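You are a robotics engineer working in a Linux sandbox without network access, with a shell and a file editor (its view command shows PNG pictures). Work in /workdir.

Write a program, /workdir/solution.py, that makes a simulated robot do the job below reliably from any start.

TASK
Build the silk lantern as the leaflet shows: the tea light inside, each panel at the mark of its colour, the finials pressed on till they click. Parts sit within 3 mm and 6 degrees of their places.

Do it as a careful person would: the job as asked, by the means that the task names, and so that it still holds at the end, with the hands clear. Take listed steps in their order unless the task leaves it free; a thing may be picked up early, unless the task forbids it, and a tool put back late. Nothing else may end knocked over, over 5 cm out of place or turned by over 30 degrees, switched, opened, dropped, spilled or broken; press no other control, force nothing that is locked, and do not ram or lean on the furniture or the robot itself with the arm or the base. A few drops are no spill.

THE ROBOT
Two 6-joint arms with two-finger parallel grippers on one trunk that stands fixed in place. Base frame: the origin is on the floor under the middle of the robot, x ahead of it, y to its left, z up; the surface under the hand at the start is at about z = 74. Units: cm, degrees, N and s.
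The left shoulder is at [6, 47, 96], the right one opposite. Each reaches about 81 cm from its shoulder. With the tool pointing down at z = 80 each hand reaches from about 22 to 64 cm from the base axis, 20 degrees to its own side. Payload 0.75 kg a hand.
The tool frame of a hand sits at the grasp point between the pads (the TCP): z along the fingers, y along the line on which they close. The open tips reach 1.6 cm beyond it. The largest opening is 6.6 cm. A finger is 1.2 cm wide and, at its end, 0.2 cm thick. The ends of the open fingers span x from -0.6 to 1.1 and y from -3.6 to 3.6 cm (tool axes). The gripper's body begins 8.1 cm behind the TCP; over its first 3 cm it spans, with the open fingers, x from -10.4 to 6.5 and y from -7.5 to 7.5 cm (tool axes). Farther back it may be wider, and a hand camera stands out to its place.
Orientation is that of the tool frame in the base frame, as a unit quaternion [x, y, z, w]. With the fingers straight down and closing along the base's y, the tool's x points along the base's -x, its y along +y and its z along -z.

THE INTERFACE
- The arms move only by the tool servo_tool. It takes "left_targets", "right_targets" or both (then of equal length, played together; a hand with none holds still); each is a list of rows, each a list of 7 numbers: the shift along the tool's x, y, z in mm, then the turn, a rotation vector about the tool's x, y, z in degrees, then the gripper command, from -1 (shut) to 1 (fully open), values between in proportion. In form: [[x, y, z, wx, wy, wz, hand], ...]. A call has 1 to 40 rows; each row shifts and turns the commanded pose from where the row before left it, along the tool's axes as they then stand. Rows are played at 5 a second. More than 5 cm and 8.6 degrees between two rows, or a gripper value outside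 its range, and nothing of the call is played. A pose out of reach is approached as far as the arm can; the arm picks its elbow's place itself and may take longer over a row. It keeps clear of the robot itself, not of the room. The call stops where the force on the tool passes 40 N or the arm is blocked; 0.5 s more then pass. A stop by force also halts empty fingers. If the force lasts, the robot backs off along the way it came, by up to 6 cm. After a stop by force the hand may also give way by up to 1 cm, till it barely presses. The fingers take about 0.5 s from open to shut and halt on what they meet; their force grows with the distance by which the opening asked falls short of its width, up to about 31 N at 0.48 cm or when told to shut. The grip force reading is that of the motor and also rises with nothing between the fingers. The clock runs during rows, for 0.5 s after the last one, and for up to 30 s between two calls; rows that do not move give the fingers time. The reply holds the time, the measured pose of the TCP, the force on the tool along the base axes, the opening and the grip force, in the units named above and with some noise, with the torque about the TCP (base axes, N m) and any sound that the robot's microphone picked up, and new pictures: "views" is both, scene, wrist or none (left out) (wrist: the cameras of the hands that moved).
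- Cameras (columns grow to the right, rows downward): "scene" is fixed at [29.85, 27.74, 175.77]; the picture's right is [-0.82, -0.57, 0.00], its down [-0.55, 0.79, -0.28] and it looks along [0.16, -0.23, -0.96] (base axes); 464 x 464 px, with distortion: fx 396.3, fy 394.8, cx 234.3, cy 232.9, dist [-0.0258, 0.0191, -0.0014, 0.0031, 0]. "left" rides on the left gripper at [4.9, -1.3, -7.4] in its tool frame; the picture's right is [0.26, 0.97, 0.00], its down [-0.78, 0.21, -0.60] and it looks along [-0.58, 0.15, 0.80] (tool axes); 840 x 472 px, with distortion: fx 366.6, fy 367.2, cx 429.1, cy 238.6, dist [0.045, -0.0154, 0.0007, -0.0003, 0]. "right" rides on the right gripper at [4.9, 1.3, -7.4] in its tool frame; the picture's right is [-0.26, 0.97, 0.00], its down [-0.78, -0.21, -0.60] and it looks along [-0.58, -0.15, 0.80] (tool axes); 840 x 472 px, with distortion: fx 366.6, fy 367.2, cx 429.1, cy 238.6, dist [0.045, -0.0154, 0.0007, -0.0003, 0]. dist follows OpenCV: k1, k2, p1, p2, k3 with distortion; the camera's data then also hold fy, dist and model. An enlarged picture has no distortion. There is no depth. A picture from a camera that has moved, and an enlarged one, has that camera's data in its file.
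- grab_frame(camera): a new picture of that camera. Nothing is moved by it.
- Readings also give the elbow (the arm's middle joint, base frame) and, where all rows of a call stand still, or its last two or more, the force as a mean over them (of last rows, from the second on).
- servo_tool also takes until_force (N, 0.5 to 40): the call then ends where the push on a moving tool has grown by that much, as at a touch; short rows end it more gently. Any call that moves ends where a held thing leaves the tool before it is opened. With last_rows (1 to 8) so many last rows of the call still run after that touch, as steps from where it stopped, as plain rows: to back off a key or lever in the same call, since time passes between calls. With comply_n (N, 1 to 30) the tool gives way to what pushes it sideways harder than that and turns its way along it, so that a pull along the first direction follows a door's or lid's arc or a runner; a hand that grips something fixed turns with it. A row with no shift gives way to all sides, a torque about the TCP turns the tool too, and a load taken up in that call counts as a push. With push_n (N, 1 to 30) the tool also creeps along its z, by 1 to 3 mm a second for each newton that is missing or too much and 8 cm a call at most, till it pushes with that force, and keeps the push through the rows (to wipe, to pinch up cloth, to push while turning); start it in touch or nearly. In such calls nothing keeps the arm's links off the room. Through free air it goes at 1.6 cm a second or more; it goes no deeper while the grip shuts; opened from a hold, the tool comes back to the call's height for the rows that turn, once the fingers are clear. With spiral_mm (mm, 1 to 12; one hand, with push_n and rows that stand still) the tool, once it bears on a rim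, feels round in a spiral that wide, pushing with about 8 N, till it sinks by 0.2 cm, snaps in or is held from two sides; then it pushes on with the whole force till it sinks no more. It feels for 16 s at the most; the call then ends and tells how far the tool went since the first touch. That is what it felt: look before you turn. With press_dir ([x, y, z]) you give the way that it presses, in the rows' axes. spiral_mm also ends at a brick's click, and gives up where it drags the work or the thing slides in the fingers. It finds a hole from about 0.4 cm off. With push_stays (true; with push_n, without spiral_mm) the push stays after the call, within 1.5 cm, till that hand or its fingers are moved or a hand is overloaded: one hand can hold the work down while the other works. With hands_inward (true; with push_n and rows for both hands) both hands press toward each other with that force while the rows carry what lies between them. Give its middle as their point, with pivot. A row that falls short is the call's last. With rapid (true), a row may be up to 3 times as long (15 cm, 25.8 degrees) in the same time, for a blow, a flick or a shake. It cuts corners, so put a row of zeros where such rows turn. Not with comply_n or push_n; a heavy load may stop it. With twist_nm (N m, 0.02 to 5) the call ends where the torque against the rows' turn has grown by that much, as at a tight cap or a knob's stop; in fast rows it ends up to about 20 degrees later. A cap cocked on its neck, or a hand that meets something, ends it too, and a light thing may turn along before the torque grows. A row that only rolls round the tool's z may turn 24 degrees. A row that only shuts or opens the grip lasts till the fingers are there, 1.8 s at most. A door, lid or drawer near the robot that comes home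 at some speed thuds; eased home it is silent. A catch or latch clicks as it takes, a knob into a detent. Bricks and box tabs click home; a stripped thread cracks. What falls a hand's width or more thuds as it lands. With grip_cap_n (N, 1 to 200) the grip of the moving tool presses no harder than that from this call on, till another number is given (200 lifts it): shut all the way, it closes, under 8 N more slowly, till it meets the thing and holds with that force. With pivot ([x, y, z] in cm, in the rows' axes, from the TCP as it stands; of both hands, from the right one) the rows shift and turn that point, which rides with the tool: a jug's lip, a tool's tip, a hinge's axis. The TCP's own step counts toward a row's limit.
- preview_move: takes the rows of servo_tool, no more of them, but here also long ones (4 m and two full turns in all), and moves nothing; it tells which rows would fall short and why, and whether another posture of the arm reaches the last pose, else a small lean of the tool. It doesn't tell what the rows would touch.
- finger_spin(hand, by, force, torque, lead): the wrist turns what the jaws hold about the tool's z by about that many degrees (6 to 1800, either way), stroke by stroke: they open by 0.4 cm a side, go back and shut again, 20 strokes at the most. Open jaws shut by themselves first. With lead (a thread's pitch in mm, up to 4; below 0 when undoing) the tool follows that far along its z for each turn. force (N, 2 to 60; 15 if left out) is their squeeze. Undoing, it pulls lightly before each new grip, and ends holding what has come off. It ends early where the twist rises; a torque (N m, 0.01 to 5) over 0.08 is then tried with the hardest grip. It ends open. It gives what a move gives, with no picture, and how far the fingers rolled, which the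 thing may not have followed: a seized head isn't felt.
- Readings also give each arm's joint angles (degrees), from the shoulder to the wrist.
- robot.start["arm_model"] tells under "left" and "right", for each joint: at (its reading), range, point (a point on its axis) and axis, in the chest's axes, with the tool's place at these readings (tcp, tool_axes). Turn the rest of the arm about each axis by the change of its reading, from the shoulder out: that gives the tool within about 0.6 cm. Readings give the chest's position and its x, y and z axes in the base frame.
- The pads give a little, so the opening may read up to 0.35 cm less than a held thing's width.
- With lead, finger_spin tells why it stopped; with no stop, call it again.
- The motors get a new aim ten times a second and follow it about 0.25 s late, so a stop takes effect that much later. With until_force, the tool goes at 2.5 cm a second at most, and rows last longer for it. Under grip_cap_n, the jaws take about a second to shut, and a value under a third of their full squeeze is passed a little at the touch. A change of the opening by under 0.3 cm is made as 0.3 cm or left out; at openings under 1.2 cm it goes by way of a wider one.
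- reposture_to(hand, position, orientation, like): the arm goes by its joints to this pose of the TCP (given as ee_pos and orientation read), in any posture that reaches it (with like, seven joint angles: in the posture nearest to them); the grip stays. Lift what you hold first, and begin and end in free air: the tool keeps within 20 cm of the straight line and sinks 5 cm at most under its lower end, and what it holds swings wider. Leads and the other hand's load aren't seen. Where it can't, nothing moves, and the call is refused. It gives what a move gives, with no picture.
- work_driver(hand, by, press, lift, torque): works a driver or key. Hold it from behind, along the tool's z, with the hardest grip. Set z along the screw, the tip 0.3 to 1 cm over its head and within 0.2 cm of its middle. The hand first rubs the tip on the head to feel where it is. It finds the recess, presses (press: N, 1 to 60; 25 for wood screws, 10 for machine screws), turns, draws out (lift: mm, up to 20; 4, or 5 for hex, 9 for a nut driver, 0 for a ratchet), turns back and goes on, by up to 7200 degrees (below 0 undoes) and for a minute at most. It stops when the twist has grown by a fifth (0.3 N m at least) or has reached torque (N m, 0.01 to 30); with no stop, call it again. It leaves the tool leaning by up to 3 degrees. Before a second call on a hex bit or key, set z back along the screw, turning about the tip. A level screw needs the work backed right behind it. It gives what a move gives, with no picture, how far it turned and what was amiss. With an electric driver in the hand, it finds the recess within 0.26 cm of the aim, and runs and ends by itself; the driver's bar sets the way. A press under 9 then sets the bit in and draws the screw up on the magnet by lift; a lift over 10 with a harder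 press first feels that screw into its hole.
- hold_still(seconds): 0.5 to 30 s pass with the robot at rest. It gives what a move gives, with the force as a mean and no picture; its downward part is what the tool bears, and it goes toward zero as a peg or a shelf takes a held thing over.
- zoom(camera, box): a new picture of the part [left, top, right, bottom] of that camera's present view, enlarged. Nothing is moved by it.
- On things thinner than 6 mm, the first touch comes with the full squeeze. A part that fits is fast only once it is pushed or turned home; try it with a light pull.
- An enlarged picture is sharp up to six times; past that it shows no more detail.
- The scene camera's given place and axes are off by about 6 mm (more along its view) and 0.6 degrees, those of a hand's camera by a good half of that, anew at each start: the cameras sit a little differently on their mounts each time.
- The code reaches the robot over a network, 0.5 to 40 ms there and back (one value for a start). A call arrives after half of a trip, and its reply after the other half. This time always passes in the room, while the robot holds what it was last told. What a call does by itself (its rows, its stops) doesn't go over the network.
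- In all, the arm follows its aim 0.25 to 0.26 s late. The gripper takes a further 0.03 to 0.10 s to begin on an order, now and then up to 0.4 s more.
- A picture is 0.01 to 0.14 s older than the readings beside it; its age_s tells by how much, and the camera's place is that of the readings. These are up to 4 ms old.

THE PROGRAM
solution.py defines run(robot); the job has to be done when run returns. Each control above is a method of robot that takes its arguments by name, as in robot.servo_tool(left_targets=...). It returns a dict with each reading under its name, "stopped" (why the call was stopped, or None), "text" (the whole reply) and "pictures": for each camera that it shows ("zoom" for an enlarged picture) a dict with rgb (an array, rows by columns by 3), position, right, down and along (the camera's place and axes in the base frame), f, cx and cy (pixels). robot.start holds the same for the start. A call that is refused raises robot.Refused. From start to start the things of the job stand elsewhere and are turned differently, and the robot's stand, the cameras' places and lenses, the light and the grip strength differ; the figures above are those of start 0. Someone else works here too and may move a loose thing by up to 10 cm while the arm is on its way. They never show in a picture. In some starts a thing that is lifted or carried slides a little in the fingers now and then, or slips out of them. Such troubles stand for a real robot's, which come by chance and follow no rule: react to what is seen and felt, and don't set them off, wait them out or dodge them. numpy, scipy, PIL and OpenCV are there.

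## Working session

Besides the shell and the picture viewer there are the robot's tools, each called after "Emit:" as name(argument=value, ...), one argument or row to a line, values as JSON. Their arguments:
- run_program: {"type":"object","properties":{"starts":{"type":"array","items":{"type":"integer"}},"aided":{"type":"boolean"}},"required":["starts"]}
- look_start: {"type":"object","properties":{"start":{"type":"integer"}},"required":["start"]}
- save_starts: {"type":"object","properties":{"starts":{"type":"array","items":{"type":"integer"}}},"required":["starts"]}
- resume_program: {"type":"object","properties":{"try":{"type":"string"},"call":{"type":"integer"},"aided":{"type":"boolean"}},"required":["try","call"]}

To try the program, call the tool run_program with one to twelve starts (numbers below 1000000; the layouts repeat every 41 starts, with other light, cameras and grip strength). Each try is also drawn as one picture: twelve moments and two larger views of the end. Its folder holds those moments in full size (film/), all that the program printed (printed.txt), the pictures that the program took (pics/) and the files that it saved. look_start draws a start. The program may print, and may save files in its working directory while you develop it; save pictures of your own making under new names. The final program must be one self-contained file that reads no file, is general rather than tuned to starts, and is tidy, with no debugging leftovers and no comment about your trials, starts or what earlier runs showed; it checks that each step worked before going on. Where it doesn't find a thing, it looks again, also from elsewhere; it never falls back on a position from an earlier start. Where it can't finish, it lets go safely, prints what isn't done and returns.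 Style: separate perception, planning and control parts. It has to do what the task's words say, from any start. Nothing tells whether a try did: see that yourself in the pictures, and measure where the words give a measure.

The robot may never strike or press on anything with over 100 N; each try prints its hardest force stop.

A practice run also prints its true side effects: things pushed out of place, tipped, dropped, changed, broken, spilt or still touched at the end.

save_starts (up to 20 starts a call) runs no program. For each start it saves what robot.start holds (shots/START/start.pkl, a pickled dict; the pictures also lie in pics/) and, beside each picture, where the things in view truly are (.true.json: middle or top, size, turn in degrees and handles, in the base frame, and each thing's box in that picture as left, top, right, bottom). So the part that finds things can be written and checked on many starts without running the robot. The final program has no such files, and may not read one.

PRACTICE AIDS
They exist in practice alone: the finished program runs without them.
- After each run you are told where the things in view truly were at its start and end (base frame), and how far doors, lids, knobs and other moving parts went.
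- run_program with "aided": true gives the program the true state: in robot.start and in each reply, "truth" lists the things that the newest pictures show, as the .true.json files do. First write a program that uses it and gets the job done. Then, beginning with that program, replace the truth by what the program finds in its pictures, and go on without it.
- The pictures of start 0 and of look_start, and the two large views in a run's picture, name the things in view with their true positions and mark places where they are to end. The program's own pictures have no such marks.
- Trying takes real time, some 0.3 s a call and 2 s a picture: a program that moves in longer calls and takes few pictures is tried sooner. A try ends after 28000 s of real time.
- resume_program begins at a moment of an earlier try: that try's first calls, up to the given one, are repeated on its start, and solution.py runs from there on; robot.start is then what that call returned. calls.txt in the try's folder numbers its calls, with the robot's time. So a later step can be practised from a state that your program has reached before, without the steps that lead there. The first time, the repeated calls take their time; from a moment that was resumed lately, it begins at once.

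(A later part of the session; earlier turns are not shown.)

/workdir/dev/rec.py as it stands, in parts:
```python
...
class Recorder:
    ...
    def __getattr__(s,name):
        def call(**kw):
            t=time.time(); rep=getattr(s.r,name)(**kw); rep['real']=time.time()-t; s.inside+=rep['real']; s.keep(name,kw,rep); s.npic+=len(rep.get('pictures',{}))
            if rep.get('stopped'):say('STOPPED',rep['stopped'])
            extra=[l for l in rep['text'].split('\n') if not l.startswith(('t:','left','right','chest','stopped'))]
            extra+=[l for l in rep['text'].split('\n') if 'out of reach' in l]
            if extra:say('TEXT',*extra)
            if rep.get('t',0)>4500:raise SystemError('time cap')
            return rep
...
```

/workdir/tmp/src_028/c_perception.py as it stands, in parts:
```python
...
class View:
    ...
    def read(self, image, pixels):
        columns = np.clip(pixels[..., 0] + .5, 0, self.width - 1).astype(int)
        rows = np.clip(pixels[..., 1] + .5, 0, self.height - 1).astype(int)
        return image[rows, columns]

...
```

Emit:
run_program(
  starts=[5009,5014,5026,5035,5036,5038,5039,5004,5008],
)

```text
start 5009: the program ran to its end; ended at 203 s after 76 calls; force stops 0; side effects: none; picture: runs/029_start5009/film.png
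truly, at the start (base frame, cm): lantern base middle [44.9, 0.0, 80.3], turned 170.0 degrees; grooved post middle [52.6, -18.2, 79.5], turned -83.0 degrees; grooved post middle [59.1, -17.5, 79.5], turned -83.0 degrees; grooved post middle [53.3, -24.2, 79.5], turned -83.0 degrees; grooved post middle [59.8, -23.4, 79.5], turned -83.0 degrees; battery tea light middle [37.2, 27.3, 76.5], turned 80.0 degrees; red silk panel middle [51.4, 21.0, 79.3], turned -96.0 degrees; blue silk panel middle [62.4, 19.9, 79.3], turned -96.0 degrees; black silk panel middle [56.9, 20.5, 79.3], turned -96.0 degrees; yellow silk panel middle [46.0, 21.5, 79.3], turned -96.0 degrees; lantern top frame middle [42.3, -27.0, 76.4], turned -83.0 degrees; gold finial middle [54.5, -29.8, 75.8], turned 97.0 degrees; gold finial middle [58.6, -31.0, 75.8], turned 26.0 degrees; gold finial middle [52.9, -34.1, 75.8], turned 142.0 degrees; gold finial middle [60.8, -34.1, 75.8], turned 97.0 degrees; post board middle [49.0, -26.2, 75.2], turned -83.0 degrees
truly, at the end (base frame, cm): lantern base middle [38.2, -1.7, 80.3], turned 180.0 degrees; grooved post middle [52.6, -18.2, 79.5], turned -83.0 degrees; grooved post middle [59.1, -17.5, 79.5], turned -83.0 degrees; grooved post middle [53.3, -24.2, 79.5], turned -83.0 degrees; grooved post middle [59.8, -23.4, 79.5], turned -83.0 degrees; battery tea light middle [48.4, 53.1, 75.9], turned -120.0 degrees; red silk panel middle [51.4, 21.0, 79.3], turned -96.0 degrees; blue silk panel middle [62.4, 19.9, 79.3], turned -96.0 degrees; black silk panel middle [56.9, 20.5, 79.3], turned -96.0 degrees; yellow silk panel middle [46.0, 21.5, 79.3], turned -96.0 degrees; lantern top frame middle [42.3, -27.0, 76.4], turned -83.0 degrees; gold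 finial middle [54.5, -29.8, 75.8], turned 97.0 degrees; gold finial middle [58.6, -31.0, 75.8], turned 26.0 degrees; gold finial middle [52.9, -34.1, 75.8], turned 142.0 degrees; gold finial middle [60.8, -34.1, 75.8], turned 97.0 degrees; post board middle [49.0, -26.2, 75.2], turned -83.0 degrees
Trouble: out of reach
Trouble: out of reach
Trouble: out of reach
Trouble: out of reach
Trouble: out of reach
Trouble: out of reach
Trouble: out of reach
Trouble: out of reach
Trouble: out of reach
Not done: tea light (not in place), post (not in place), post (not in place), post (not in place), post (not in place), yellow panel (not in place), red panel (not in place), black panel (not in place), blue panel (not in place), top frame (not in place), finial (not in place), finial (not in place), finial (not in place), finial (not in place)
calls 76 pictures 17 t 203.1 real 512 s, in calls 145 s

start 5014: the program ran to its end; ended at 1736 s after 1148 calls; force stops 0; side effects: none; picture: runs/029_start5014/film.png
truly, at the start (base frame, cm): lantern base middle [50.0, -2.4, 80.3], turned -85.0 degrees; grooved post middle [54.9, -21.5, 79.5], turned -95.0 degrees; grooved post middle [61.4, -22.1, 79.5], turned -95.0 degrees; grooved post middle [54.4, -27.5, 79.5], turned -95.0 degrees; grooved post middle [60.8, -28.0, 79.5], turned -95.0 degrees; battery tea light middle [37.2, 23.5, 76.7], turned -63.0 degrees; red silk panel middle [50.3, 16.2, 79.3], turned -92.0 degrees; blue silk panel middle [61.3, 15.9, 79.3], turned -92.0 degrees; black silk panel middle [55.8, 16.1, 79.3], turned -92.0 degrees; yellow silk panel middle [44.8, 16.4, 79.3], turned -92.0 degrees; lantern top frame middle [43.0, -28.0, 76.4], turned -95.0 degrees; gold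 finial middle [54.4, -33.2, 75.8], turned 85.0 degrees; gold finial middle [60.2, -33.7, 75.8], turned 85.0 degrees; gold finial middle [52.1, -36.3, 75.8], turned -108.0 degrees; gold finial middle [61.7, -43.3, 75.0], turned -21.0 degrees; post board middle [49.8, -28.6, 75.2], turned -95.0 degrees
truly, at the end (base frame, cm): lantern base middle [38.6, -1.1, 80.3], turned -104.0 degrees; grooved post middle [34.9, 4.9, 80.1], turned -13.0 degrees; grooved post middle [32.6, -4.8, 80.2], turned -104.0 degrees; grooved post middle [44.6, 2.6, 80.2], turned -104.0 degrees; grooved post middle [42.3, -7.1, 80.1], turned -13.0 degrees; battery tea light middle [38.6, -1.1, 77.1], turned 119.0 degrees; blue silk panel middle [37.4, -5.9, 80.3], turned -13.0 degrees; black silk panel middle [43.4, -2.2, 80.3], turned -104.0 degrees; yellow silk panel middle [39.7, 3.7, 80.3], turned -13.0 degrees; lantern top frame middle [38.6, -1.0, 85.3], turned 76.0 degrees; gold finial middle [34.9, 5.0, 86.8], turned 176.0 degrees; gold finial middle [42.3, -7.1, 86.8], turned 132.0 degrees; gold finial middle [44.7, 2.6, 86.8], turned -21.0 degrees; gold finial middle [32.6, -4.8, 86.8], turned 5.0 degrees; post board middle [49.8, -28.6, 75.2], turned -95.0 degrees; panel board middle [50.5, 16.2, 75.3], turned -92.0 degrees
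The lantern is built.
calls 1148 pictures 234 t 1735.7 real 2715 s, in calls 2074 s

start 5026: the program ran to its end; ended at 1755 s after 1067 calls; force stops 0; side effects: none; picture: runs/029_start5026/film.png
truly, at the start (base frame, cm): lantern base middle [54.5, 9.4, 80.3], turned -137.0 degrees; grooved post middle [54.5, -8.0, 79.5], turned -90.0 degrees; grooved post middle [61.0, -8.0, 79.5], turned -90.0 degrees; grooved post middle [54.5, -14.0, 79.5], turned -90.0 degrees; grooved post middle [61.0, -14.0, 79.5], turned -90.0 degrees; battery tea light middle [35.0, 32.8, 76.5], turned 114.0 degrees; red silk panel middle [50.4, 32.7, 79.3], turned -107.0 degrees; blue silk panel middle [60.9, 29.4, 79.3], turned -107.0 degrees; black silk panel middle [55.7, 31.1, 79.3], turned -107.0 degrees; yellow silk panel middle [45.2, 34.3, 79.3], turned -107.0 degrees; lantern top frame middle [43.2, -15.5, 76.4], turned -90.0 degrees; gold finial middle [55.0, -19.7, 75.8], turned 90.0 degrees; gold finial middle [63.4, -21.3, 75.8], turned -166.0 degrees; gold finial middle [54.4, -28.9, 74.9], turned 177.0 degrees; gold finial middle [62.9, -28.7, 74.9], turned -160.0 degrees; panel board middle [50.6, 32.6, 75.3], turned -107.0 degrees
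truly, at the end (base frame, cm): lantern base middle [38.6, 5.8, 80.3], turned -71.0 degrees; grooved post middle [45.0, 2.7, 80.1], turned -70.0 degrees; grooved post middle [35.6, -0.6, 80.1], turned 21.0 degrees; grooved post middle [41.7, 12.1, 80.1], turned 21.0 degrees; grooved post middle [32.3, 8.8, 80.2], turned -71.0 degrees; battery tea light middle [38.7, 5.8, 77.1], turned 13.0 degrees; blue silk panel middle [40.3, 1.1, 80.3], turned -161.0 degrees; black silk panel middle [43.4, 7.4, 80.3], turned -71.0 degrees; yellow silk panel middle [37.0, 10.5, 80.3], turned 19.0 degrees; lantern top frame middle [38.7, 5.7, 85.3], turned -71.0 degrees; gold finial middle [41.7, 12.1, 86.8], turned 159.0 degrees; gold finial middle [45.0, 2.7, 86.8], turned -148.0 degrees; gold finial middle [32.2, 8.8, 86.8], turned -144.0 degrees; gold finial middle [35.5, -0.6, 86.8], turned -102.0 degrees; panel board middle [50.6, 32.6, 75.3], turned -107.0 degrees; post board middle [50.0, -15.5, 75.2], turned -90.0 degrees
The lantern is built.
calls 1067 pictures 229 t 1755.4 real 2708 s, in calls 2069 s

start 5035: the program ran to its end; ended at 1884 s after 1200 calls; force stops 3, the hardest at 41 N; side effects: none; picture: runs/029_start5035/film.png
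truly, at the start (base frame, cm): lantern base middle [48.1, -3.1, 80.3], turned -73.0 degrees; grooved post middle [53.3, -20.1, 79.5], turned -94.0 degrees; grooved post middle [59.8, -20.5, 79.5], turned -94.0 degrees; grooved post middle [52.9, -26.1, 79.5], turned -94.0 degrees; grooved post middle [59.4, -26.5, 79.5], turned -94.0 degrees; battery tea light middle [38.6, 15.8, 76.7], turned -152.0 degrees; red silk panel middle [51.0, 17.2, 79.3], turned -98.0 degrees; blue silk panel middle [61.9, 15.6, 79.3], turned -98.0 degrees; black silk panel middle [56.5, 16.4, 79.3], turned -98.0 degrees; yellow silk panel middle [45.6, 17.9, 79.3], turned -98.0 degrees; lantern top frame middle [41.5, -26.8, 76.4], turned -94.0 degrees; gold finial middle [53.9, -34.3, 75.8], turned -57.0 degrees; gold finial middle [60.4, -32.4, 75.8], turned -17.0 degrees; gold finial middle [46.2, -42.7, 75.0], turned -85.0 degrees; gold finial middle [61.4, -41.2, 74.9], turned -158.0 degrees; panel board middle [51.2, 17.1, 75.3], turned -98.0 degrees
truly, at the end (base frame, cm): lantern base middle [37.4, -0.8, 80.3], turned -90.0 degrees; grooved post middle [42.4, -5.7, 80.1], turned -1.0 degrees; grooved post middle [32.4, -5.8, 80.2], turned -89.0 degrees; grooved post middle [42.4, 4.2, 80.2], turned -90.0 degrees; grooved post middle [32.4, 4.3, 80.1], turned 0.0 degrees; battery tea light middle [37.5, -0.8, 77.1], turned -153.0 degrees; blue silk panel middle [37.5, -5.7, 80.3], turned 1.0 degrees; black silk panel middle [42.4, -0.7, 80.3], turned -90.0 degrees; yellow silk panel middle [37.4, 4.2, 80.3], turned 0.0 degrees; lantern top frame middle [37.4, -0.7, 85.3], turned 90.0 degrees; gold finial middle [42.4, -5.8, 86.8], turned 2.0 degrees; gold finial middle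 [32.4, 4.2, 86.8], turned 38.0 degrees; gold finial middle [42.4, 4.2, 86.8], turned 84.0 degrees; gold finial middle [32.4, -5.8, 86.8], turned -107.0 degrees; post board middle [48.3, -27.2, 75.2], turned -94.0 degrees; panel board middle [46.9, 17.8, 75.3], turned -98.0 degrees
Trouble: the finial has not clicked
Trouble: the finial has not clicked
Trouble: the finial has not clicked
Not done: finial (no click heard)
calls 1200 pictures 233 t 1884.2 real 2945 s, in calls 2309 s

start 5036: the program ran to its end; ended at 222 s after 77 calls; force stops 0; side effects: none; picture: runs/029_start5036/film.png
truly, at the start (base frame, cm): lantern base middle [44.1, 1.9, 80.3], turned -174.0 degrees; grooved post middle [53.8, -19.5, 79.5], turned -86.0 degrees; grooved post middle [60.2, -19.1, 79.5], turned -86.0 degrees; grooved post middle [54.1, -25.5, 79.5], turned -86.0 degrees; grooved post middle [60.6, -25.1, 79.5], turned -86.0 degrees; battery tea light middle [35.2, 20.7, 76.4], turned -127.0 degrees; red silk panel middle [51.3, 25.9, 79.3], turned -100.0 degrees; blue silk panel middle [62.1, 24.1, 79.3], turned -100.0 degrees; black silk panel middle [56.7, 25.0, 79.3], turned -100.0 degrees; yellow silk panel middle [45.8, 26.8, 79.3], turned -100.0 degrees; lantern top frame middle [43.0, -27.7, 76.4], turned -86.0 degrees; gold finial middle [55.0, -31.2, 75.8], turned 94.0 degrees; gold finial middle [60.8, -30.8, 75.8], turned 94.0 degrees; gold finial middle [55.3, -36.2, 75.8], turned 94.0 degrees; gold finial middle [61.1, -35.8, 75.8], turned 94.0 degrees; panel board middle [51.4, 25.9, 75.3], turned -100.0 degrees
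truly, at the end (base frame, cm): lantern base middle [37.6, -0.7, 80.3], turned 172.0 degrees; grooved post middle [53.8, -19.5, 79.5], turned -86.0 degrees; grooved post middle [60.2, -19.1, 79.5], turned -86.0 degrees; grooved post middle [54.1, -25.5, 79.5], turned -86.0 degrees; grooved post middle [60.6, -25.1, 79.5], turned -86.0 degrees; battery tea light middle [44.9, 42.8, 75.9], turned -131.0 degrees; red silk panel middle [51.3, 25.9, 79.3], turned -100.0 degrees; blue silk panel middle [62.1, 24.1, 79.3], turned -100.0 degrees; black silk panel middle [56.7, 25.0, 79.3], turned -100.0 degrees; yellow silk panel middle [45.8, 26.8, 79.3], turned -100.0 degrees; lantern top frame middle [43.0, -27.7, 76.4], turned -86.0 degrees; gold finial middle [55.0, -31.2, 75.8], turned 94.0 degrees; gold finial middle [60.8, -30.8, 75.8], turned 94.0 degrees; gold finial middle [55.3, -36.2, 75.8], turned 94.0 degrees; gold finial middle [61.1, -35.8, 75.8], turned 94.0 degrees; post board middle [49.7, -27.3, 75.2], turned -86.0 degrees
Trouble: out of reach
Trouble: out of reach
Trouble: out of reach
Trouble: out of reach
Trouble: out of reach
Trouble: out of reach
Trouble: out of reach
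Trouble: out of reach
Trouble: out of reach
Not done: tea light (not in place), post (not in place), post (not in place), post (not in place), post (not in place), yellow panel (not in place), red panel (not in place), black panel (not in place), blue panel (not in place), top frame (not in place), finial (not in place), finial (not in place), finial (not in place), finial (not in place)
calls 77 pictures 17 t 222.5 real 534 s, in calls 166 s

start 5038: the program ran to its end; ended at 598 s after 299 calls; force stops 0; side effects: none; picture: runs/029_start5038/film.png
truly, at the start (base frame, cm): lantern base middle [44.1, 11.5, 80.3], turned 4.0 degrees; grooved post middle [56.9, -6.3, 79.5], turned -94.0 degrees; grooved post middle [63.4, -6.8, 79.5], turned -94.0 degrees; grooved post middle [56.5, -12.3, 79.5], turned -94.0 degrees; grooved post middle [63.0, -12.8, 79.5], turned -94.0 degrees; battery tea light middle [40.2, 31.3, 76.7], turned 106.0 degrees; red silk panel middle [50.2, 30.5, 79.3], turned -83.0 degrees; blue silk panel middle [61.2, 31.8, 79.3], turned -83.0 degrees; black silk panel middle [55.7, 31.1, 79.3], turned -83.0 degrees; yellow silk panel middle [44.8, 29.8, 79.3], turned -83.0 degrees; lantern top frame middle [45.1, -12.9, 76.4], turned -94.0 degrees; gold finial middle [56.5, -18.0, 75.8], turned 86.0 degrees; gold finial middle [62.3, -18.5, 75.8], turned 86.0 degrees; gold finial middle [53.9, -27.9, 75.0], turned -42.0 degrees; gold finial middle [61.9, -23.4, 75.8], turned 86.0 degrees; panel board middle [50.4, 30.5, 75.3], turned -83.0 degrees
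truly, at the end (base frame, cm): lantern base middle [38.6, 6.7, 80.3], turned -6.0 degrees; grooved post middle [34.1, 12.3, 80.1], turned -6.0 degrees; grooved post middle [63.4, -6.8, 79.5], turned -94.0 degrees; grooved post middle [44.0, 11.1, 80.1], turned -96.0 degrees; grooved post middle [43.1, 1.2, 80.1], turned -6.0 degrees; battery tea light middle [38.5, 6.7, 77.1], turned -175.0 degrees; red silk panel middle [50.2, 30.5, 79.3], turned -83.0 degrees; blue silk panel middle [61.2, 31.8, 79.3], turned -83.0 degrees; black silk panel middle [55.7, 31.1, 79.3], turned -83.0 degrees; yellow silk panel middle [44.8, 29.8, 79.3], turned -83.0 degrees; lantern top frame middle [45.1, -12.9, 76.4], turned -94.0 degrees; gold finial middle [56.5, -18.0, 75.8], turned 86.0 degrees; gold finial middle [62.3, -18.5, 75.8], turned 86.0 degrees; gold finial middle [53.9, -27.9, 75.0], turned -42.0 degrees; gold finial middle [61.9, -23.5, 75.8], turned 86.0 degrees; panel board middle [50.4, 30.5, 75.3], turned -83.0 degrees
Trouble: no way to bring a post to its place
Trouble: no way to bring a post to its place
Trouble: no way to bring a post to its place
Trouble: no way to bring a post to its place
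Trouble: no way to bring a post to its place
Trouble: no way to bring a post to its place
Trouble: no way to bring a post to its place
Trouble: no way to bring a post to its place
Trouble: no way to bring a post to its place
Not done: post (not in place), yellow panel (not in place), red panel (not in place), black panel (not in place), blue panel (not in place), top frame (not in place), finial (not in place), finial (not in place), finial (not in place), finial (not in place)
calls 299 pictures 65 t 598.2 real 1026 s, in calls 570 s

start 5039: the program ran to its end; ended at 255 s after 77 calls; force stops 0; side effects: none; picture: runs/029_start5039/film.png
truly, at the start (base frame, cm): lantern base middle [57.1, -4.3, 80.3], turned -117.0 degrees; grooved post middle [57.2, -21.3, 79.5], turned -91.0 degrees; grooved post middle [63.7, -21.4, 79.5], turned -91.0 degrees; grooved post middle [57.1, -27.3, 79.5], turned -91.0 degrees; grooved post middle [63.6, -27.4, 79.5], turned -91.0 degrees; battery tea light middle [45.3, 23.3, 76.7], turned -11.0 degrees; red silk panel middle [55.9, 16.7, 79.3], turned -98.0 degrees; blue silk panel middle [66.8, 15.2, 79.3], turned -98.0 degrees; black silk panel middle [61.3, 16.0, 79.3], turned -98.0 degrees; yellow silk panel middle [50.4, 17.4, 79.3], turned -98.0 degrees; lantern top frame middle [45.8, -28.7, 76.4], turned -91.0 degrees; gold finial middle [57.5, -33.0, 75.8], turned 89.0 degrees; gold finial middle [63.3, -33.1, 75.8], turned 89.0 degrees; gold finial middle [61.9, -42.8, 75.0], turned 161.0 degrees; gold finial middle [69.9, -41.3, 75.0], turned 17.0 degrees; post board middle [52.6, -28.8, 75.2], turned -91.0 degrees
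truly, at the end (base frame, cm): lantern base middle [43.9, -3.9, 80.3], turned -76.0 degrees; grooved post middle [57.2, -21.3, 79.5], turned -91.0 degrees; grooved post middle [63.7, -21.4, 79.5], turned -91.0 degrees; grooved post middle [57.1, -27.3, 79.5], turned -91.0 degrees; grooved post middle [63.6, -27.4, 79.5], turned -91.0 degrees; battery tea light middle [45.3, 23.3, 76.7], turned -11.0 degrees; red silk panel middle [55.9, 16.7, 79.3], turned -98.0 degrees; blue silk panel middle [66.8, 15.2, 79.3], turned -98.0 degrees; black silk panel middle [61.3, 16.0, 79.3], turned -98.0 degrees; yellow silk panel middle [50.4, 17.4, 79.3], turned -98.0 degrees; lantern top frame middle [45.8, -28.7, 76.4], turned -91.0 degrees; gold finial middle [57.5, -33.0, 75.8], turned 89.0 degrees; gold finial middle [63.3, -33.1, 75.8], turned 89.0 degrees; gold finial middle [61.9, -42.8, 75.0], turned 161.0 degrees; gold finial middle [69.9, -41.3, 75.0], turned 17.0 degrees; post board middle [52.6, -28.8, 75.2], turned -91.0 degrees
Trouble: no way to bring a tea light to its place
Trouble: no way to bring a tea light to its place
Trouble: no way to bring a tea light to its place
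Trouble: no way to bring a tea light to its place
Trouble: no way to bring a tea light to its place
Trouble: no way to bring a tea light to its place
Trouble: no way to bring a tea light to its place
Trouble: no way to bring a tea light to its place
Trouble: no way to bring a tea light to its place
Not done: tea light (not in place), post (not in place), post (not in place), post (not in place), post (not in place), yellow panel (not in place), red panel (not in place), black panel (not in place), blue panel (not in place), top frame (not in place), finial (not in place), finial (not in place), finial (not in place), finial (not in place)
calls 77 pictures 22 t 255.4 real 605 s, in calls 176 s

start 5004: the program ran to its end; ended at 1819 s after 1157 calls; force stops 2, the hardest at 42 N; side effects: none; picture: runs/029_start5004/film.png
truly, at the start (base frame, cm): lantern base middle [46.8, 5.8, 80.3], turned 14.0 degrees; grooved post middle [47.3, -11.4, 79.5], turned -89.0 degrees; grooved post middle [53.8, -11.3, 79.5], turned -89.0 degrees; grooved post middle [47.4, -17.4, 79.5], turned -89.0 degrees; grooved post middle [53.9, -17.3, 79.5], turned -89.0 degrees; battery tea light middle [32.4, 24.2, 76.7], turned -149.0 degrees; red silk panel middle [46.0, 25.7, 79.3], turned -83.0 degrees; blue silk panel middle [56.9, 27.1, 79.3], turned -83.0 degrees; black silk panel middle [51.5, 26.4, 79.3], turned -83.0 degrees; yellow silk panel middle [40.6, 25.0, 79.3], turned -83.0 degrees; lantern top frame middle [36.1, -19.0, 76.4], turned -89.0 degrees; gold finial middle [48.0, -23.1, 75.8], turned 91.0 degrees; gold finial middle [55.9, -21.1, 75.8], turned 38.0 degrees; gold finial middle [51.5, -33.2, 75.0], turned 66.0 degrees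; gold finial middle [53.8, -28.0, 75.8], turned 91.0 degrees; panel board middle [46.2, 25.7, 75.3], turned -83.0 degrees
truly, at the end (base frame, cm): lantern base middle [34.2, 1.1, 80.3], turned -8.0 degrees; grooved post middle [30.0, 6.8, 80.1], turned -9.0 degrees; grooved post middle [39.9, 5.3, 80.1], turned -98.0 degrees; grooved post middle [38.4, -4.6, 80.1], turned -8.0 degrees; battery tea light middle [34.2, 1.1, 77.1], turned 54.0 degrees; red silk panel middle [33.5, -3.9, 80.3], turned 172.0 degrees; blue silk panel middle [39.1, 0.4, 80.3], turned -99.0 degrees; black silk panel middle [34.9, 6.0, 80.3], turned -9.0 degrees; lantern top frame middle [34.2, 1.1, 85.3], turned 172.0 degrees; gold finial middle [39.9, 5.3, 86.8], turned 3.0 degrees; gold finial middle [28.6, -3.2, 86.8], turned 101.0 degrees; gold finial middle [30.0, 6.7, 86.8], turned 44.0 degrees; gold finial middle [38.5, -4.6, 86.8], turned 136.0 degrees; panel board middle [46.1, 25.7, 75.3], turned -82.0 degrees; post board middle [42.9, -19.0, 75.2], turned -89.0 degrees
Trouble: the finial is not where it was
Trouble: the finial has not clicked
Trouble: the finial has not clicked
Trouble: the finial has not clicked
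Not done: finial (no click heard)
calls 1157 pictures 240 t 1819.3 real 3017 s, in calls 2344 s

start 5008: the program ran to its end; ended at 1647 s after 1016 calls; force stops 0; side effects: none; picture: runs/029_start5008/film.png
truly, at the start (base frame, cm): lantern base middle [45.2, 5.6, 80.3], turned -119.0 degrees; grooved post middle [48.9, -12.0, 79.5], turned -90.0 degrees; grooved post middle [55.4, -12.0, 79.5], turned -90.0 degrees; grooved post middle [48.9, -18.0, 79.5], turned -90.0 degrees; grooved post middle [55.4, -18.0, 79.5], turned -90.0 degrees; battery tea light middle [30.5, 22.9, 76.5], turned -156.0 degrees; red silk panel middle [45.3, 26.7, 79.3], turned -90.0 degrees; blue silk panel middle [56.3, 26.7, 79.3], turned -90.0 degrees; black silk panel middle [50.8, 26.7, 79.3], turned -90.0 degrees; yellow silk panel middle [39.8, 26.6, 79.3], turned -90.0 degrees; lantern top frame middle [37.6, -19.4, 76.4], turned -90.0 degrees; gold finial middle [46.8, -23.2, 75.8], turned 49.0 degrees; gold finial middle [53.2, -22.8, 75.8], turned -98.0 degrees; gold finial middle [47.6, -33.2, 74.9], turned 155.0 degrees; gold finial middle [60.4, -29.8, 75.0], turned -53.0 degrees; post board middle [44.4, -19.5, 75.2], turned -90.0 degrees
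truly, at the end (base frame, cm): lantern base middle [34.3, 4.5, 80.3], turned -70.0 degrees; grooved post middle [40.7, 1.6, 80.1], turned -69.0 degrees; grooved post middle [37.2, 10.9, 80.2], turned -159.0 degrees; grooved post middle [27.9, 7.5, 80.1], turned 20.0 degrees; battery tea light middle [34.3, 4.5, 77.1], turned 119.0 degrees; blue silk panel middle [36.1, -0.2, 80.3], turned 20.0 degrees; black silk panel middle [39.0, 6.3, 80.3], turned -70.0 degrees; yellow silk panel middle [32.5, 9.2, 80.3], turned -160.0 degrees; lantern top frame middle [34.3, 4.5, 85.3], turned 20.0 degrees; gold finial middle [37.2, 10.9, 86.8], turned 137.0 degrees; gold finial middle [40.7, 1.6, 86.8], turned -111.0 degrees; gold finial middle [31.3, -1.9, 86.8], turned -46.0 degrees; gold finial middle [27.9, 7.5, 86.8], turned -1.0 degrees; panel board middle [45.0, 26.7, 75.3], turned -89.0 degrees; post board middle [44.4, -19.5, 75.2], turned -90.0 degrees
The lantern is built.
calls 1016 pictures 215 t 1647.0 real 2433 s, in calls 1826 s
```

```bash
cd /workdir; for s in 5009 5036 5039; do echo == $s; grep -E "RESULT|TROUBLE|PLAN|slid|STOP|STUDY|DRAW" runs/029_start$s/notes.txt | cut -c1-150 | head -9; done; echo; grep -E "PLAN|TROUBLE|slid" runs/029_start5038/notes.txt | cut -c1-150 | head -12;  for s in 5014 5026 5035 5004 5008; do echo == $s; grep -E "RESULT.*finial|PRESSED|STOP|DRAW|TROUBLE" runs/029_start$s/notes.txt | cut -c1-110; done
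```

```text
== 5009
27 t50.5 slide left [37.78 -2.29] -89.8 10.65
43 t117.9 slid [ 0.16  0.39  0.01 -0.   -0.   -0.02]
53 t147.3 STUDY tea light [37.45 27.17 75.55] True [37.46 27.05 75.53] 24.59 [(1.08, 25), (0.97, 25), (0.41, 67), (0.06, 90)] []
53 t147.3 PLAN tea light [37.46 27.05 75.53] left tilt -0.0 [0.3 0.  2.5] 0 4.27
64 t168.4 TROUBLE out of reach
64 t168.4 PLAN tea light [37.35 27.12 77.33] left tilt 0.04 [0.35 0.   2.42] 0 2.47
64 t168.4 TROUBLE out of reach
64 t168.4 PLAN tea light [37.35 27.12 77.33] left tilt 0.04 [0.35 0.   2.42] 0 2.81
64 t168.4 TROUBLE out of reach
== 5036
26 t53.1 slide right [38.31 -0.71] -4.82 10.93
43 t127.2 slid [-0.28 -0.9   0.01  0.   -0.   -0.08]
54 t159.2 STUDY tea light [36.35 20.43 75.5 ] True [36.37 20.34 75.58] 20.32 [(1.06, 20)] []
54 t159.2 PLAN tea light [36.37 20.34 75.58] left tilt -0.0 [0.3 0.  2.5] 0 2.75
66 t194.4 TROUBLE out of reach
66 t194.4 PLAN tea light [36.53 20.15 77.66] left tilt -0.14 [0.33 0.   2.48] 0 2.27
66 t194.4 TROUBLE out of reach
66 t194.4 PLAN tea light [36.53 20.15 77.66] left tilt -0.14 [0.33 0.   2.48] 0 2.72
66 t194.4 TROUBLE out of reach
== 5039
51 t163.6 slide left [43.79 -4.56] -170.12 30.96
67 t201.0 slid [ 0.27  0.45 -0.    0.   -0.    0.08]
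76 t224.9 STUDY tea light [45.37 23.14 75.78] True [45.37 23.11 75.91] 0.52 [(1.02, 1), (0.97, 1), (0.95, 1), (0.94, 0), (0.32, 93)] []
76 t224.9 TROUBLE no way to bring a tea light to its place
76 t224.9 TROUBLE no way to bring a tea light to its place
76 t224.9 TROUBLE no way to bring a tea light to its place
76 t224.9 TROUBLE no way to bring a tea light to its place
76 t224.9 TROUBLE no way to bring a tea light to its place
76 t224.9 TROUBLE no way to bring a tea light to its place

40 t118.0 slide left [38.36  7.71] -89.5 18.43
55 t161.2 slid [ 0.56 -0.34  0.   -0.    0.   -0.1 ]
65 t192.9 PLAN tea light [40.23 31.86 75.79] left tilt -0.0 [0.3 0.  2.5] 0 0.08
113 t265.6 PLAN post [ 57.11 -11.54  79.18] right tilt 15.0 [0.48 0.   8.85] None 6.7
135 t313.5 PLAN post [ 34.88 -10.01  78.75] left tilt 22.0 [0.56 0.   8.78] 0 1.51
182 t397.1 PLAN post [57.48 -5.44 79.38] right tilt 38.0 [0.7  0.   8.61] 0 4.95
249 t494.8 PLAN post [ 63.61 -11.84  79.44] right tilt 30.0 [0.63 0.   8.7 ] 0 4.61
297 t571.8 TROUBLE no way to bring a post to its place
297 t571.8 TROUBLE no way to bring a post to its place
297 t571.8 TROUBLE no way to bring a post to its place
297 t571.8 TROUBLE no way to bring a post to its place
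297 t571.8 TROUBLE no way to bring a post to its place
== 5014
815 t1282.5 RESULT True finial [0.4  1.87 0.16] []
872 t1357.0 RESULT True finial [0.15 0.1  0.41] []
937 t1441.8 STOPPED stopped in row 3 (right hand): it sank and bears again, or is held from two sides; the com
944 t1449.5 RESULT True finial [0.16 0.83 0.28] []
992 t1519.4 STOPPED stopped in row 3 (right hand): it sank and bears again, or is held from two sides; the com
1020 t1549.5 STOPPED stopped in row 3 (right hand): it sank and bears again, or is held from two sides; the co
1054 t1597.2 STOPPED stopped in row 3 (right hand): it sank and bears again, or is held from two sides; the co
1079 t1624.5 STOPPED stopped in row 3 (right hand): it sank and bears again, or is held from two sides; the co
1137 t1692.7 RESULT True finial [0.63 0.52 0.11] []
== 5026
827 t1384.9 STOPPED stopped in row 3 (right hand): it sank and bears again, or is held from two sides; the com
850 t1412.2 STOPPED stopped in row 3 (right hand): it sank and bears again, or is held from two sides; the com
868 t1431.8 RESULT True finial [0.45 1.   0.11] []
909 t1493.7 RESULT True finial [0.26 0.57 0.06] []
960 t1568.8 RESULT True finial [0.22 0.51 0.13] []
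1058 t1722.7 RESULT True finial [0.04 0.71 0.13] []
== 5035
119 t273.4 STOPPED stopped in row 1 (left hand): the force on the tool passed its limit at 40 N (the readings 
380 t633.6 DRAW red panel [-3.97  0.51  0.   -0.    0.   -0.  ] 0.92
848 t1377.8 RESULT False finial [0.38 2.12 0.25] []
861 t1400.7 PRESSED True left 170.0
919 t1478.1 RESULT False finial [0.31 0.81 0.08] []
960 t1523.9 PRESSED False right 170.0
962 t1526.9 TROUBLE the finial has not clicked
997 t1565.1 STOPPED stopped in row 1 (right hand): the force on the tool passed its limit at 41 N (the reading
999 t1566.5 PRESSED False right 170.0
1001 t1569.5 TROUBLE the finial has not clicked
1031 t1607.8 STOPPED stopped in row 2 (right hand): the force on the tool passed its limit at 40 N (the readin
1033 t1609.2 PRESSED False right 170.0
1035 t1612.3 TROUBLE the finial has not clicked
1077 t1677.1 RESULT True finial [0.26 0.85 0.23] []
1191 t1852.2 RESULT True finial [0.17 0.86 0.19] []
== 5004
736 t1245.4 TROUBLE the finial is not where it was
799 t1356.0 STOPPED stopped in row 3 (right hand): it sank and bears again, or is held from two sides; the com
843 t1398.8 RESULT True finial [0.39 0.75 0.13] []
903 t1477.2 RESULT False finial [0.46 1.84 0.15] []
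922 t1505.4 PRESSED True left 180.0
985 t1590.3 RESULT False finial [0.22 1.15 0.39] []
1006 t1623.1 PRESSED True right 180.0
1066 t1702.5 RESULT False finial [0.27 0.94 0.12] []
1106 t1751.8 PRESSED False right 180.0
1108 t1754.8 TROUBLE the finial has not clicked
1129 t1783.3 STOPPED stopped in row 2 (right hand): the force on the tool passed its limit at 40 N (the readin
1131 t1784.7 PRESSED False right 180.0
1133 t1787.7 TROUBLE the finial has not clicked
1152 t1809.9 STOPPED stopped in row 2 (right hand): the force on the tool passed its limit at 42 N (the readin
1154 t1811.3 PRESSED False right 180.0
1156 t1814.3 TROUBLE the finial has not clicked
== 5008
816 t1330.2 RESULT True finial [0.62 0.44 0.18] []
858 t1392.4 RESULT True finial [0.24 0.84 0.16] []
922 t1474.0 RESULT True finial [0.44 0.96 0.22] []
1007 t1612.3 RESULT True finial [0.77 0.55 0.16] []
```

```bash
cd /workdir; cat > tmp/p1.py <<'E'
import re,sys,numpy as np
for run in sys.argv[1:]:
    N=open(f'/workdir/runs/{run}/notes.txt').read().split('\n');seq=[];print('==',run);prev=None
    for l in N:
        w=l.split()
        if len(w)>2 and w[2]=='press':
            v=np.array(re.findall(r'-?\d+\.?\d*',l[l.index('['):]),float);seq.append(v)
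        if len(w)>2 and (w[2]=='PRESSED' or w[2]=='RESULT' and 'finial' in l):
            print(w[0],w[2][:3],w[3][0],len(seq),' '.join('%.1f,%.1f,%.1f|%.0f,%.0f'%(v[0],v[1],v[2],v[4],v[6]) for v in (seq[::2]+seq[-1:] if len(seq)>6 else seq)));seq=[]
E
python tmp/p1.py 029_start5014 029_start5026 029_start5035 029_start5004 029_start5008; grep -n "TEXT" runs/029_start5014/notes.txt | cut -c1-330 | sed -n 1,4p
```

```text
== 029_start5014
815 RES T 9 0.0,0.0,0.0|12,3 -1.0,-0.3,0.0|16,5 -1.6,-0.4,0.2|5,2 -0.1,-0.2,0.3|-16,3 3.5,1.1,-0.9|4,13 3.5,1.1,-0.9|4,13
872 RES T 2 0.0,0.0,0.0|3,15 -1.2,-0.3,-1.8|4,15
944 RES T 0 
1137 RES T 6 0.0,0.0,0.0|-6,14 -0.1,0.0,-0.2|-3,16 -0.1,-0.1,-0.2|0,17 -0.1,-0.0,-0.3|3,18 -0.4,-0.1,-0.4|5,18 -1.1,0.1,-1.2|8,18
== 029_start5026
868 RES T 3 0.0,0.0,0.0|-6,13 0.6,0.3,0.1|-2,13 -0.8,0.5,-0.8|-1,14
909 RES T 1 0.0,0.0,0.0|-4,12
960 RES T 2 0.0,0.0,0.0|-4,10 -0.1,0.1,-0.8|1,14
1058 RES T 2 0.0,0.0,0.0|-6,12 -0.3,0.1,-1.3|-3,14
== 029_start5035
848 RES F 16 0.0,0.0,0.0|2,11 -0.2,-0.3,-0.5|9,14 -1.5,-0.1,-2.6|15,14 -0.6,-0.1,-2.7|-13,13 1.9,0.6,-2.4|4,22 -0.2,-0.1,-2.8|6,22 -0.8,-0.1,-2.7|13,20 -1.6,-0.0,-2.8|7,19 -1.3,-0.1,-2.8|-10,18
861 PRE T 3 0.0,0.0,0.0|0,3 0.4,0.4,-0.5|9,13 -0.5,0.5,-1.4|10,15
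919 RES F 16 0.0,0.0,0.0|2,10 0.1,0.0,-1.8|10,14 -0.4,-0.1,-1.8|13,17 -1.5,-0.9,-1.6|15,18 -0.9,-0.4,-1.9|-2,17 0.4,-0.4,-1.9|-20,24 1.7,-1.3,-1.7|-23,24 1.5,-1.1,-1.9|-3,28 0.7,0.0,-2.3|3,23
960 PRE F 30 0.0,0.0,0.0|3,5 -0.1,-0.2,-0.1|8,12 -1.0,-0.2,0.2|14,14 -2.1,-0.8,0.3|1,13 -0.4,-0.2,-0.1|-16,17 1.8,-2.1,0.5|-4,27 -0.3,0.0,0.1|4,25 -0.6,0.1,0.2|9,25 -1.1,-0.0,0.2|6,23 -0.8,0.0,0.2|-12,23 2.0,-1.8,0.5|-21,27 2.2,-1.6,0.4|-8,32 -0.0,0.3,0.2|9,29 -1.0,0.6,0.4|18,25 -1.8,0.3,0.5|8,23 -1.8,0.4,0.5|1,21
999 PRE F 26 0.0,0.0,0.0|2,5 -0.3,-0.2,-0.2|11,14 -0.8,-0.1,-0.3|13,16 -1.9,-0.7,-0.3|6,15 -0.9,0.1,-0.4|-11,17 2.1,-2.9,-0.3|-17,22 3.8,-4.0,0.0|-0,34 0.1,0.7,-0.7|4,30 -0.4,0.8,-0.6|10,28 -1.2,1.0,-0.6|15,29 -1.3,1.1,-0.6|-4,25 0.1,0.1,-0.4|-20,28 1.6,-0.9,-0.3|-10,35 1.6,-0.5,-0.4|-3,40
1033 PRE F 21 0.0,0.0,0.0|7,9 -0.5,-0.1,-0.1|12,12 -1.7,0.0,-0.2|14,14 -1.3,0.3,-0.3|-2,14 1.0,-1.6,0.2|-18,18 2.3,-3.0,0.3|-0,30 0.1,-0.9,0.1|-1,34 -1.2,0.0,-0.4|5,32 -1.0,0.0,-0.1|1,34 -0.7,0.2,-0.1|-17,27 2.0,-1.9,0.2|-24,32 2.0,-1.9,0.2|-24,32
1077 RES T 2 0.0,0.0,0.0|4,17 -0.9,-0.3,-1.2|5,16
1191 RES T 16 0.0,0.0,0.0|-3,13 0.1,-0.1,-1.1|0,17 -0.1,-0.2,-1.6|4,20 -1.0,-0.4,-1.5|10,20 -1.3,-0.4,-1.6|5,23 -1.0,-0.3,-1.5|-6,20 -0.1,-0.2,-1.6|-15,25 0.4,-0.1,-1.6|-20,24 0.6,-0.1,-1.5|-23,24
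== 029_start5004
843 RES T 6 0.0,0.0,0.0|1,13 0.2,-0.0,-0.2|3,14 -1.6,-0.4,-0.5|4,16 -1.2,-0.3,-0.4|-4,14 0.0,-0.4,-0.3|-13,16 2.7,0.4,-1.1|-13,16
903 RES F 16 0.0,0.0,0.0|7,11 -0.3,-0.1,-0.0|10,14 -1.4,-0.2,-0.1|13,15 -1.1,-0.2,-0.2|-6,15 1.2,0.1,-1.8|3,19 0.3,-0.3,-2.6|9,20 -0.1,-0.4,-2.3|14,21 -1.3,-0.0,-2.2|23,20 -1.3,0.0,-2.2|5,17
922 PRE T 10 0.0,0.0,0.0|5,12 -0.4,0.3,-0.2|8,16 -1.6,0.3,-0.3|0,18 0.7,0.5,-0.6|-8,18 0.9,0.6,-0.6|2,26 -0.4,0.3,-1.5|3,25
985 RES F 16 0.0,0.0,0.0|2,14 -0.2,0.1,0.0|8,15 -0.8,0.1,-0.2|9,18 -1.3,0.1,-0.6|1,18 -0.4,0.1,-0.7|-13,22 0.7,-0.9,-0.5|-24,24 0.7,-0.7,-0.6|-10,26 0.0,-0.2,-0.8|6,22 -0.4,-0.1,-0.8|8,20
1006 PRE T 12 0.0,0.0,0.0|1,2 -0.2,-0.3,-0.5|10,14 -1.6,-0.1,-0.6|13,16 -1.4,-0.2,-0.6|-4,15 0.7,-1.2,-1.0|2,24 0.1,-1.5,-1.2|7,25 -1.1,-0.5,-1.5|9,26
1066 RES F 16 0.0,0.0,0.0|-1,15 -0.2,0.1,-1.0|3,19 -0.5,0.0,-1.0|6,21 -1.6,-0.2,-0.7|12,21 -1.8,-0.3,-0.7|-2,17 -0.3,-0.0,-0.7|-13,23 0.3,0.1,-1.1|-19,23 0.6,0.2,-1.2|-18,22 0.5,0.1,-1.2|-6,27
1106 PRE F 30 0.0,0.0,0.0|2,7 -0.3,-0.2,-0.0|8,15 -0.5,-0.5,0.0|10,16 -1.6,-0.7,0.1|10,21 -1.1,-0.6,0.0|-2,23 -0.4,-0.6,0.1|-19,27 0.2,-0.7,-0.1|-25,26 0.6,-0.7,-0.2|-18,31 0.4,-0.6,-0.2|-4,29 -0.5,-0.4,-0.2|7,23 -1.1,-0.5,-0.2|10,25 -1.7,-0.0,0.0|4,24 -1.0,-0.1,0.0|-11,25 -0.2,0.2,0.0|-19,26 0.4,-0.2,0.0|-24,27 0.8,-0.0,0.1|-28,28
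1131 PRE F 11 0.0,0.0,0.0|4,8 -0.5,0.0,-0.1|7,16 -1.0,-0.0,-0.0|9,18 -1.7,-0.2,-0.1|2,19 -0.7,-0.1,0.0|-16,23 0.0,-0.1,-0.1|-27,30 0.0,-0.1,-0.1|-27,30
1154 PRE F 11 0.0,0.0,0.0|2,3 -0.4,-0.0,-0.4|9,14 -1.5,-0.3,-0.2|12,16 -0.8,-0.1,-0.3|-2,18 -0.1,-0.2,-0.2|-15,22 0.6,-0.8,-0.2|-13,33 0.6,-0.8,-0.2|-13,33
== 029_start5008
816 RES T 4 0.0,0.0,0.0|-3,12 0.8,-0.1,-0.3|3,14 -0.2,0.1,-0.8|4,15 -1.8,-1.1,-2.1|5,12
858 RES T 2 0.0,0.0,0.0|-2,14 -0.2,-0.3,-1.3|2,17
922 RES T 7 0.0,0.0,0.0|3,11 -0.1,0.1,-1.8|10,13 -1.2,0.1,-1.9|13,16 -0.8,0.1,-2.9|-10,14 -0.8,0.1,-2.9|-10,14
1007 RES T 3 0.0,0.0,0.0|-7,13 0.1,-0.1,-0.4|-5,16 -0.4,-0.1,-1.7|-2,18
866:810 t1277.6 TEXT heard: snap
935:867 t1352.1 TEXT heard: snap
1014:937 t1441.8 TEXT the right tool went since the first touch: [0.03, -0.1, -0.77] heard: snap
1086:992 t1519.4 TEXT the right tool went since the first touch: [0.0, -0.08, -0.67]
```

```bash
cd /workdir; for s in 5014 5026 5035 5004 5008; do echo == $s $(grep -E "heard" runs/029_start$s/notes.txt | awk '{print $1, $NF}'); done;  for s in 2 5 6 7 15; do echo == $s $(grep -E "heard" runs/028_start$s/notes.txt | awk '{print $1, $NF}'); done; awk '$1>=1035 && $1<=1066' runs/029_start5004/notes.txt | grep -vE "fit|home|press" | cut -c1-140;  awk '$1>=885 && $1<=919' runs/029_start5035/notes.txt | grep -vE "fit|home|press" | cut -c1-140
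```

```text
== 5014 810 snap 867 snap 937 snap 1132 snap
== 5026 863 snap 901 snap 955 snap 1053 snap
== 5035 860 N 897 N 1072 N 1186 N
== 5004 838 snap 921 snap 1005 snap 1044 snap
== 5008 811 snap 853 snap 917 snap 1002 snap
== 2 948 snap 1189 snap
== 5 839 snap 897 snap 980 snap 1102 snap
== 6 1012 snap 1168 snap
== 7 1070 snap 1167 snap 1425 snap
== 15 892 snap 955 snap 1026 snap 1091 snap
1035 t1671.8 thread [-0.1 -0.1 -1.6  0.3 -0.2 -0.2] [0.2 2.4 3.1] 2.1
1036 t1672.7 thread [-0.1  0.2 -3.9  0.3 -0.1 -0.2] [0.9 1.8 2.3] 2.1
1039 t1675.3 entered [-0.1  0.5 -7.4  0.3 -0.2  0. ] [0.38 0.18 9.52]
1044 t1680.7 TEXT heard: snap
1045 t1681.5 lowered [-0.4  0.1  1.  -1.3 -0.1  0.1] [-0.42 -1.22 15.16]
1066 t1702.5 RESULT False finial [0.27 0.94 0.12] []
1066 t1702.5 CHECKPOINT 
885 t1446.0 TEXT stops so far: 1, the hardest at 40 N
886 t1446.7 TEXT stops so far: 1, the hardest at 40 N
887 t1447.4 TEXT stops so far: 1, the hardest at 40 N
888 t1448.1 TEXT stops so far: 1, the hardest at 40 N
889 t1449.0 TEXT stops so far: 1, the hardest at 40 N
889 t1449.0 thread [-0.4 -0.7  0.6  0.1 -0.4  0.2] [0.6 0.8 2.1] 3.0
890 t1450.0 TEXT stops so far: 1, the hardest at 40 N
890 t1450.0 thread [-0.2 -0.5 -1.8  0.2 -0.5  0.2] [1.6 2.9 2.7] 3.0
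891 t1450.9 TEXT stops so far: 1, the hardest at 40 N
891 t1450.9 thread [-0.4 -0.6 -4.3  0.1 -0.4  0.2] [1.8 1.2 3.1] 3.0
892 t1452.0 TEXT stops so far: 1, the hardest at 40 N
893 t1452.7 TEXT stops so far: 1, the hardest at 40 N
894 t1453.5 TEXT stops so far: 1, the hardest at 40 N
894 t1453.5 entered [ 0.3  0.4 -7.6  0.6 -0.6  0. ] [2.02 2.35 7.65]
895 t1455.4 TEXT stops so far: 1, the hardest at 40 N
896 t1456.3 TEXT stops so far: 1, the hardest at 40 N
897 t1457.0 TEXT heard: snap stops so far: 1, the hardest at 40 N
898 t1457.8 TEXT stops so far: 1, the hardest at 40 N
898 t1457.8 lowered [-0.1 -0.   1.2 -0.3  0.5 -0.1] [ 1.03  1.76 10.36]
899 t1459.7 TEXT stops so far: 1, the hardest at 40 N
900 t1460.7 TEXT stops so far: 1, the hardest at 40 N
901 t1461.6 TEXT stops so far: 1, the hardest at 40 N
902 t1462.5 TEXT stops so far: 1, the hardest at 40 N
903 t1463.4 TEXT stops so far: 1, the hardest at 40 N
904 t1464.3 TEXT stops so far: 1, the hardest at 40 N
905 t1465.2 TEXT stops so far: 1, the hardest at 40 N
906 t1466.2 TEXT stops so far: 1, the hardest at 40 N
907 t1467.1 TEXT stops so far: 1, the hardest at 40 N
908 t1468.0 TEXT stops so far: 1, the hardest at 40 N
909 t1468.9 TEXT stops so far: 1, the hardest at 40 N
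910 t1469.8 TEXT stops so far: 1, the hardest at 40 N
911 t1470.7 TEXT stops so far: 1, the hardest at 40 N
912 t1471.6 TEXT stops so far: 1, the hardest at 40 N
913 t1472.5 TEXT stops so far: 1, the hardest at 40 N
914 t1473.5 TEXT stops so far: 1, the hardest at 40 N
915 t1474.2 TEXT stops so far: 1, the hardest at 40 N
916 t1475.1 TEXT stops so far: 1, the hardest at 40 N
917 t1476.6 TEXT stops so far: 1, the hardest at 40 N
918 t1477.3 TEXT stops so far: 1, the hardest at 40 N
919 t1478.1 TEXT stops so far: 1, the hardest at 40 N
919 t1478.1 RESULT False finial [0.31 0.81 0.08] []
919 t1478.1 CHECKPOINT 
```

```bash
cd /workdir; sed -i "s/'chest','stopped'))/'chest','stopped','stops so far'))/" dev/rec.py; awk '$1>=944 && $1<=1137' runs/029_start5014/notes.txt | grep -vE "fit|home|press|reach|drift|STOPPED" | cut -c1-120 | head -70; echo;  awk '$1>=95 && $1<=135' runs/029_start5035/notes.txt | grep -vE "fit|home|press|stops so" | cut -c1-140
```

```text
944 t1449.5 RESULT True finial [0.16 0.83 0.28] []
944 t1449.5 CHECKPOINT 
944 t1449.5 PLAN finial [ 62.34 -42.49  75.24] right tilt -10.0 [0.12 0.   1.97] 0 0.78
954 t1468.3 gap 1.65
954 t1468.3 held [0.8 0.7 0.2 0.1 0.6 0.5]
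955 t1469.9 watch [33.23  5.96 92.84] [ 0.01 -0.92 -0.4 ]
979 t1503.4 thread [-0.4  0.1 -1.4  0.1 -0.2 -0.1] [0.9 0.1 2.6] 3.6
980 t1504.4 thread [-0.2  0.1 -1.8  0.1 -0.2 -0.1] [ 0.3 -3.4  8.6] 3.6
990 t1514.4 thread [-0.1 -0.  -0.9 -0.5 -0.1 -0.5] [-0.1  0.2  5.7] 2.7
991 t1515.4 thread [ 0.   0.1 -1.1 -0.4 -0.2 -0.5] [-0.2 -0.4  8.2] 2.7
992 t1519.4 TEXT the right tool went since the first touch: [0.0, -0.08, -0.67]
995 t1521.7 entered [-0.  -0.6 -7.5 -6.4  1.  -0.9] [-0.57 -0.78  7.8 ]
1018 t1543.9 thread [-0.3 -0.  -0.3 -0.2  0.  -0.2] [1.2 0.7 2.8] 2.8
1019 t1544.8 thread [-0.3 -0.1 -1.5 -0.3  0.  -0.3] [ 1.5 -0.6  9.1] 2.8
1020 t1549.5 TEXT the right tool went since the first touch: [-0.02, -0.09, -0.66]
1023 t1551.8 entered [-0.  -0.7 -7.5 -5.6  1.4 -0.9] [-0.93 -1.48  8.58]
1024 t1554.9 watch [35.68  4.26 94.72] [-0.23 -0.78 -0.58]
1039 t1579.0 thread [-0.1 -0.1  0.1 -0.8 -0.1 -0.1] [0.7 0.2 2.8] 3.3
1040 t1579.9 thread [ 0.2  0.1 -1.4 -0.8 -0.2 -0.2] [ 0.9 -1.3  8.4] 3.3
1052 t1592.4 thread [-0.1  0.3 -0.5 -0.1  0.  -0.5] [ 0.2 -0.8  5.3] 2.9
1053 t1593.3 thread [ 0.1  0.7 -0.6  0.1  0.  -0.6] [ 1.2 -0.5  9.7] 2.9
1054 t1597.2 TEXT the right tool went since the first touch: [-0.07, -0.18, -0.72]
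1057 t1599.5 entered [ 0.2 -0.5 -7.6 -3.9  1.  -0.9] [-1.47 -2.88  8.8 ]
1078 t1620.2 thread [ 0.1  0.4 -0.5  0.2 -0.4 -0.7] [-0.1 -2.4  7.9] 3.3
1079 t1624.5 TEXT the right tool went since the first touch: [-0.07, -0.27, -0.74]
1082 t1626.8 entered [ 0.3 -0.9 -7.6 -6.5  1.1 -1.9] [-1.34 -2.36  8.8 ]
1083 t1629.9 watch [37.15  9.66 93.54] [-0.2  -0.94 -0.28]
1105 t1659.7 thread [ 0.1  0.4 -1.3 -0.2 -0.3 -0.3] [ 1.3 -0.5  2.8] 3.8
1106 t1660.8 thread [ 0.   0.7 -1.6 -0.1 -0.4 -0.2] [-1.8 -4.7  8.8] 3.8
1118 t1673.2 thread [-0.6 -0.6 -1.3 -0.1 -0.1 -0.2] [0.5 0.6 2.3] 3.1
1119 t1674.1 thread [-0.4 -0.6 -3.7 -0.1 -0.  -0.2] [1.2 0.8 3.3] 3.1
1122 t1676.8 entered [-0.5 -0.8 -7.5 -2.3  0.3 -0.6] [1.11 0.61 5.4 ]
1127 t1682.2 lowered [-0.2 -0.4  1.8 -2.4  0.2 -0.6] [-2.25 -5.84 14.2 ]
1132 t1687.7 TEXT heard: snap
1137 t1692.7 RESULT True finial [0.63 0.52 0.11] []

108 t262.5 thread [-0.6  0.1 -0.9  0.  -0.3 -0.1] [ 1.8 -3.3  1.3] 1.5
109 t263.4 thread [-0.3 -0.3 -1.2 -0.1 -0.4 -0.1] [-0.2 -1.4  2.7] 1.5
110 t264.3 thread [-0.2 -0.3 -2.5 -0.2 -0.4 -0.1] [ 0.9 -1.6  2.2] 1.5
111 t265.3 thread [-0.9  0.4 -5.2  0.  -0.3 -0.1] [-3.1  4.6  4.4] 1.5
113 t266.7 entered [-0.6  0.9 -5.8  1.6 -0.   0. ] [-2.93  4.81  4.57]
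118 t271.8 lowered [ 0.1 -0.1 -0.1  0.4 -0.   0. ] [-8.7  14.31 12.87]
119 t273.4 STOPPED stopped in row 1 (left hand): the force on the tool passed its limit at 40 N (the readings are from after the stop); the 
122 t276.3 RESULT False tea light [ 0.28 -0.29  0.11] []
122 t276.3 CHECKPOINT 
122 t276.3 PLAN post [ 52.86 -25.89  79.41] right tilt 30.0 [0.63 0.   8.7 ] 0 2.9
125 t287.6 drift [ 0.01  0.04 -0.01] [-0.   0.   0.3]
127 t290.3 drift [ 0.    0.04 -0.01] [-0.  -0.   0.5]
128 t291.9 reach [-0.5 -1.7 -6.7] [1.5 1.1 3. ]
129 t292.9 reach [-0.6  0.7 -2.6] [2.  0.4 2.6]
130 t293.8 reach [-0.5  0.5 -0.4] [1.4 0.7 3.4]
131 t294.9 gap 2.12
131 t294.9 held [ 0.4 -0.6  0.4 -0.3 -0.1 -0.3]
132 t296.5 watch [41.96 13.16 94.27] [ 0.04 -0.85 -0.53]
```

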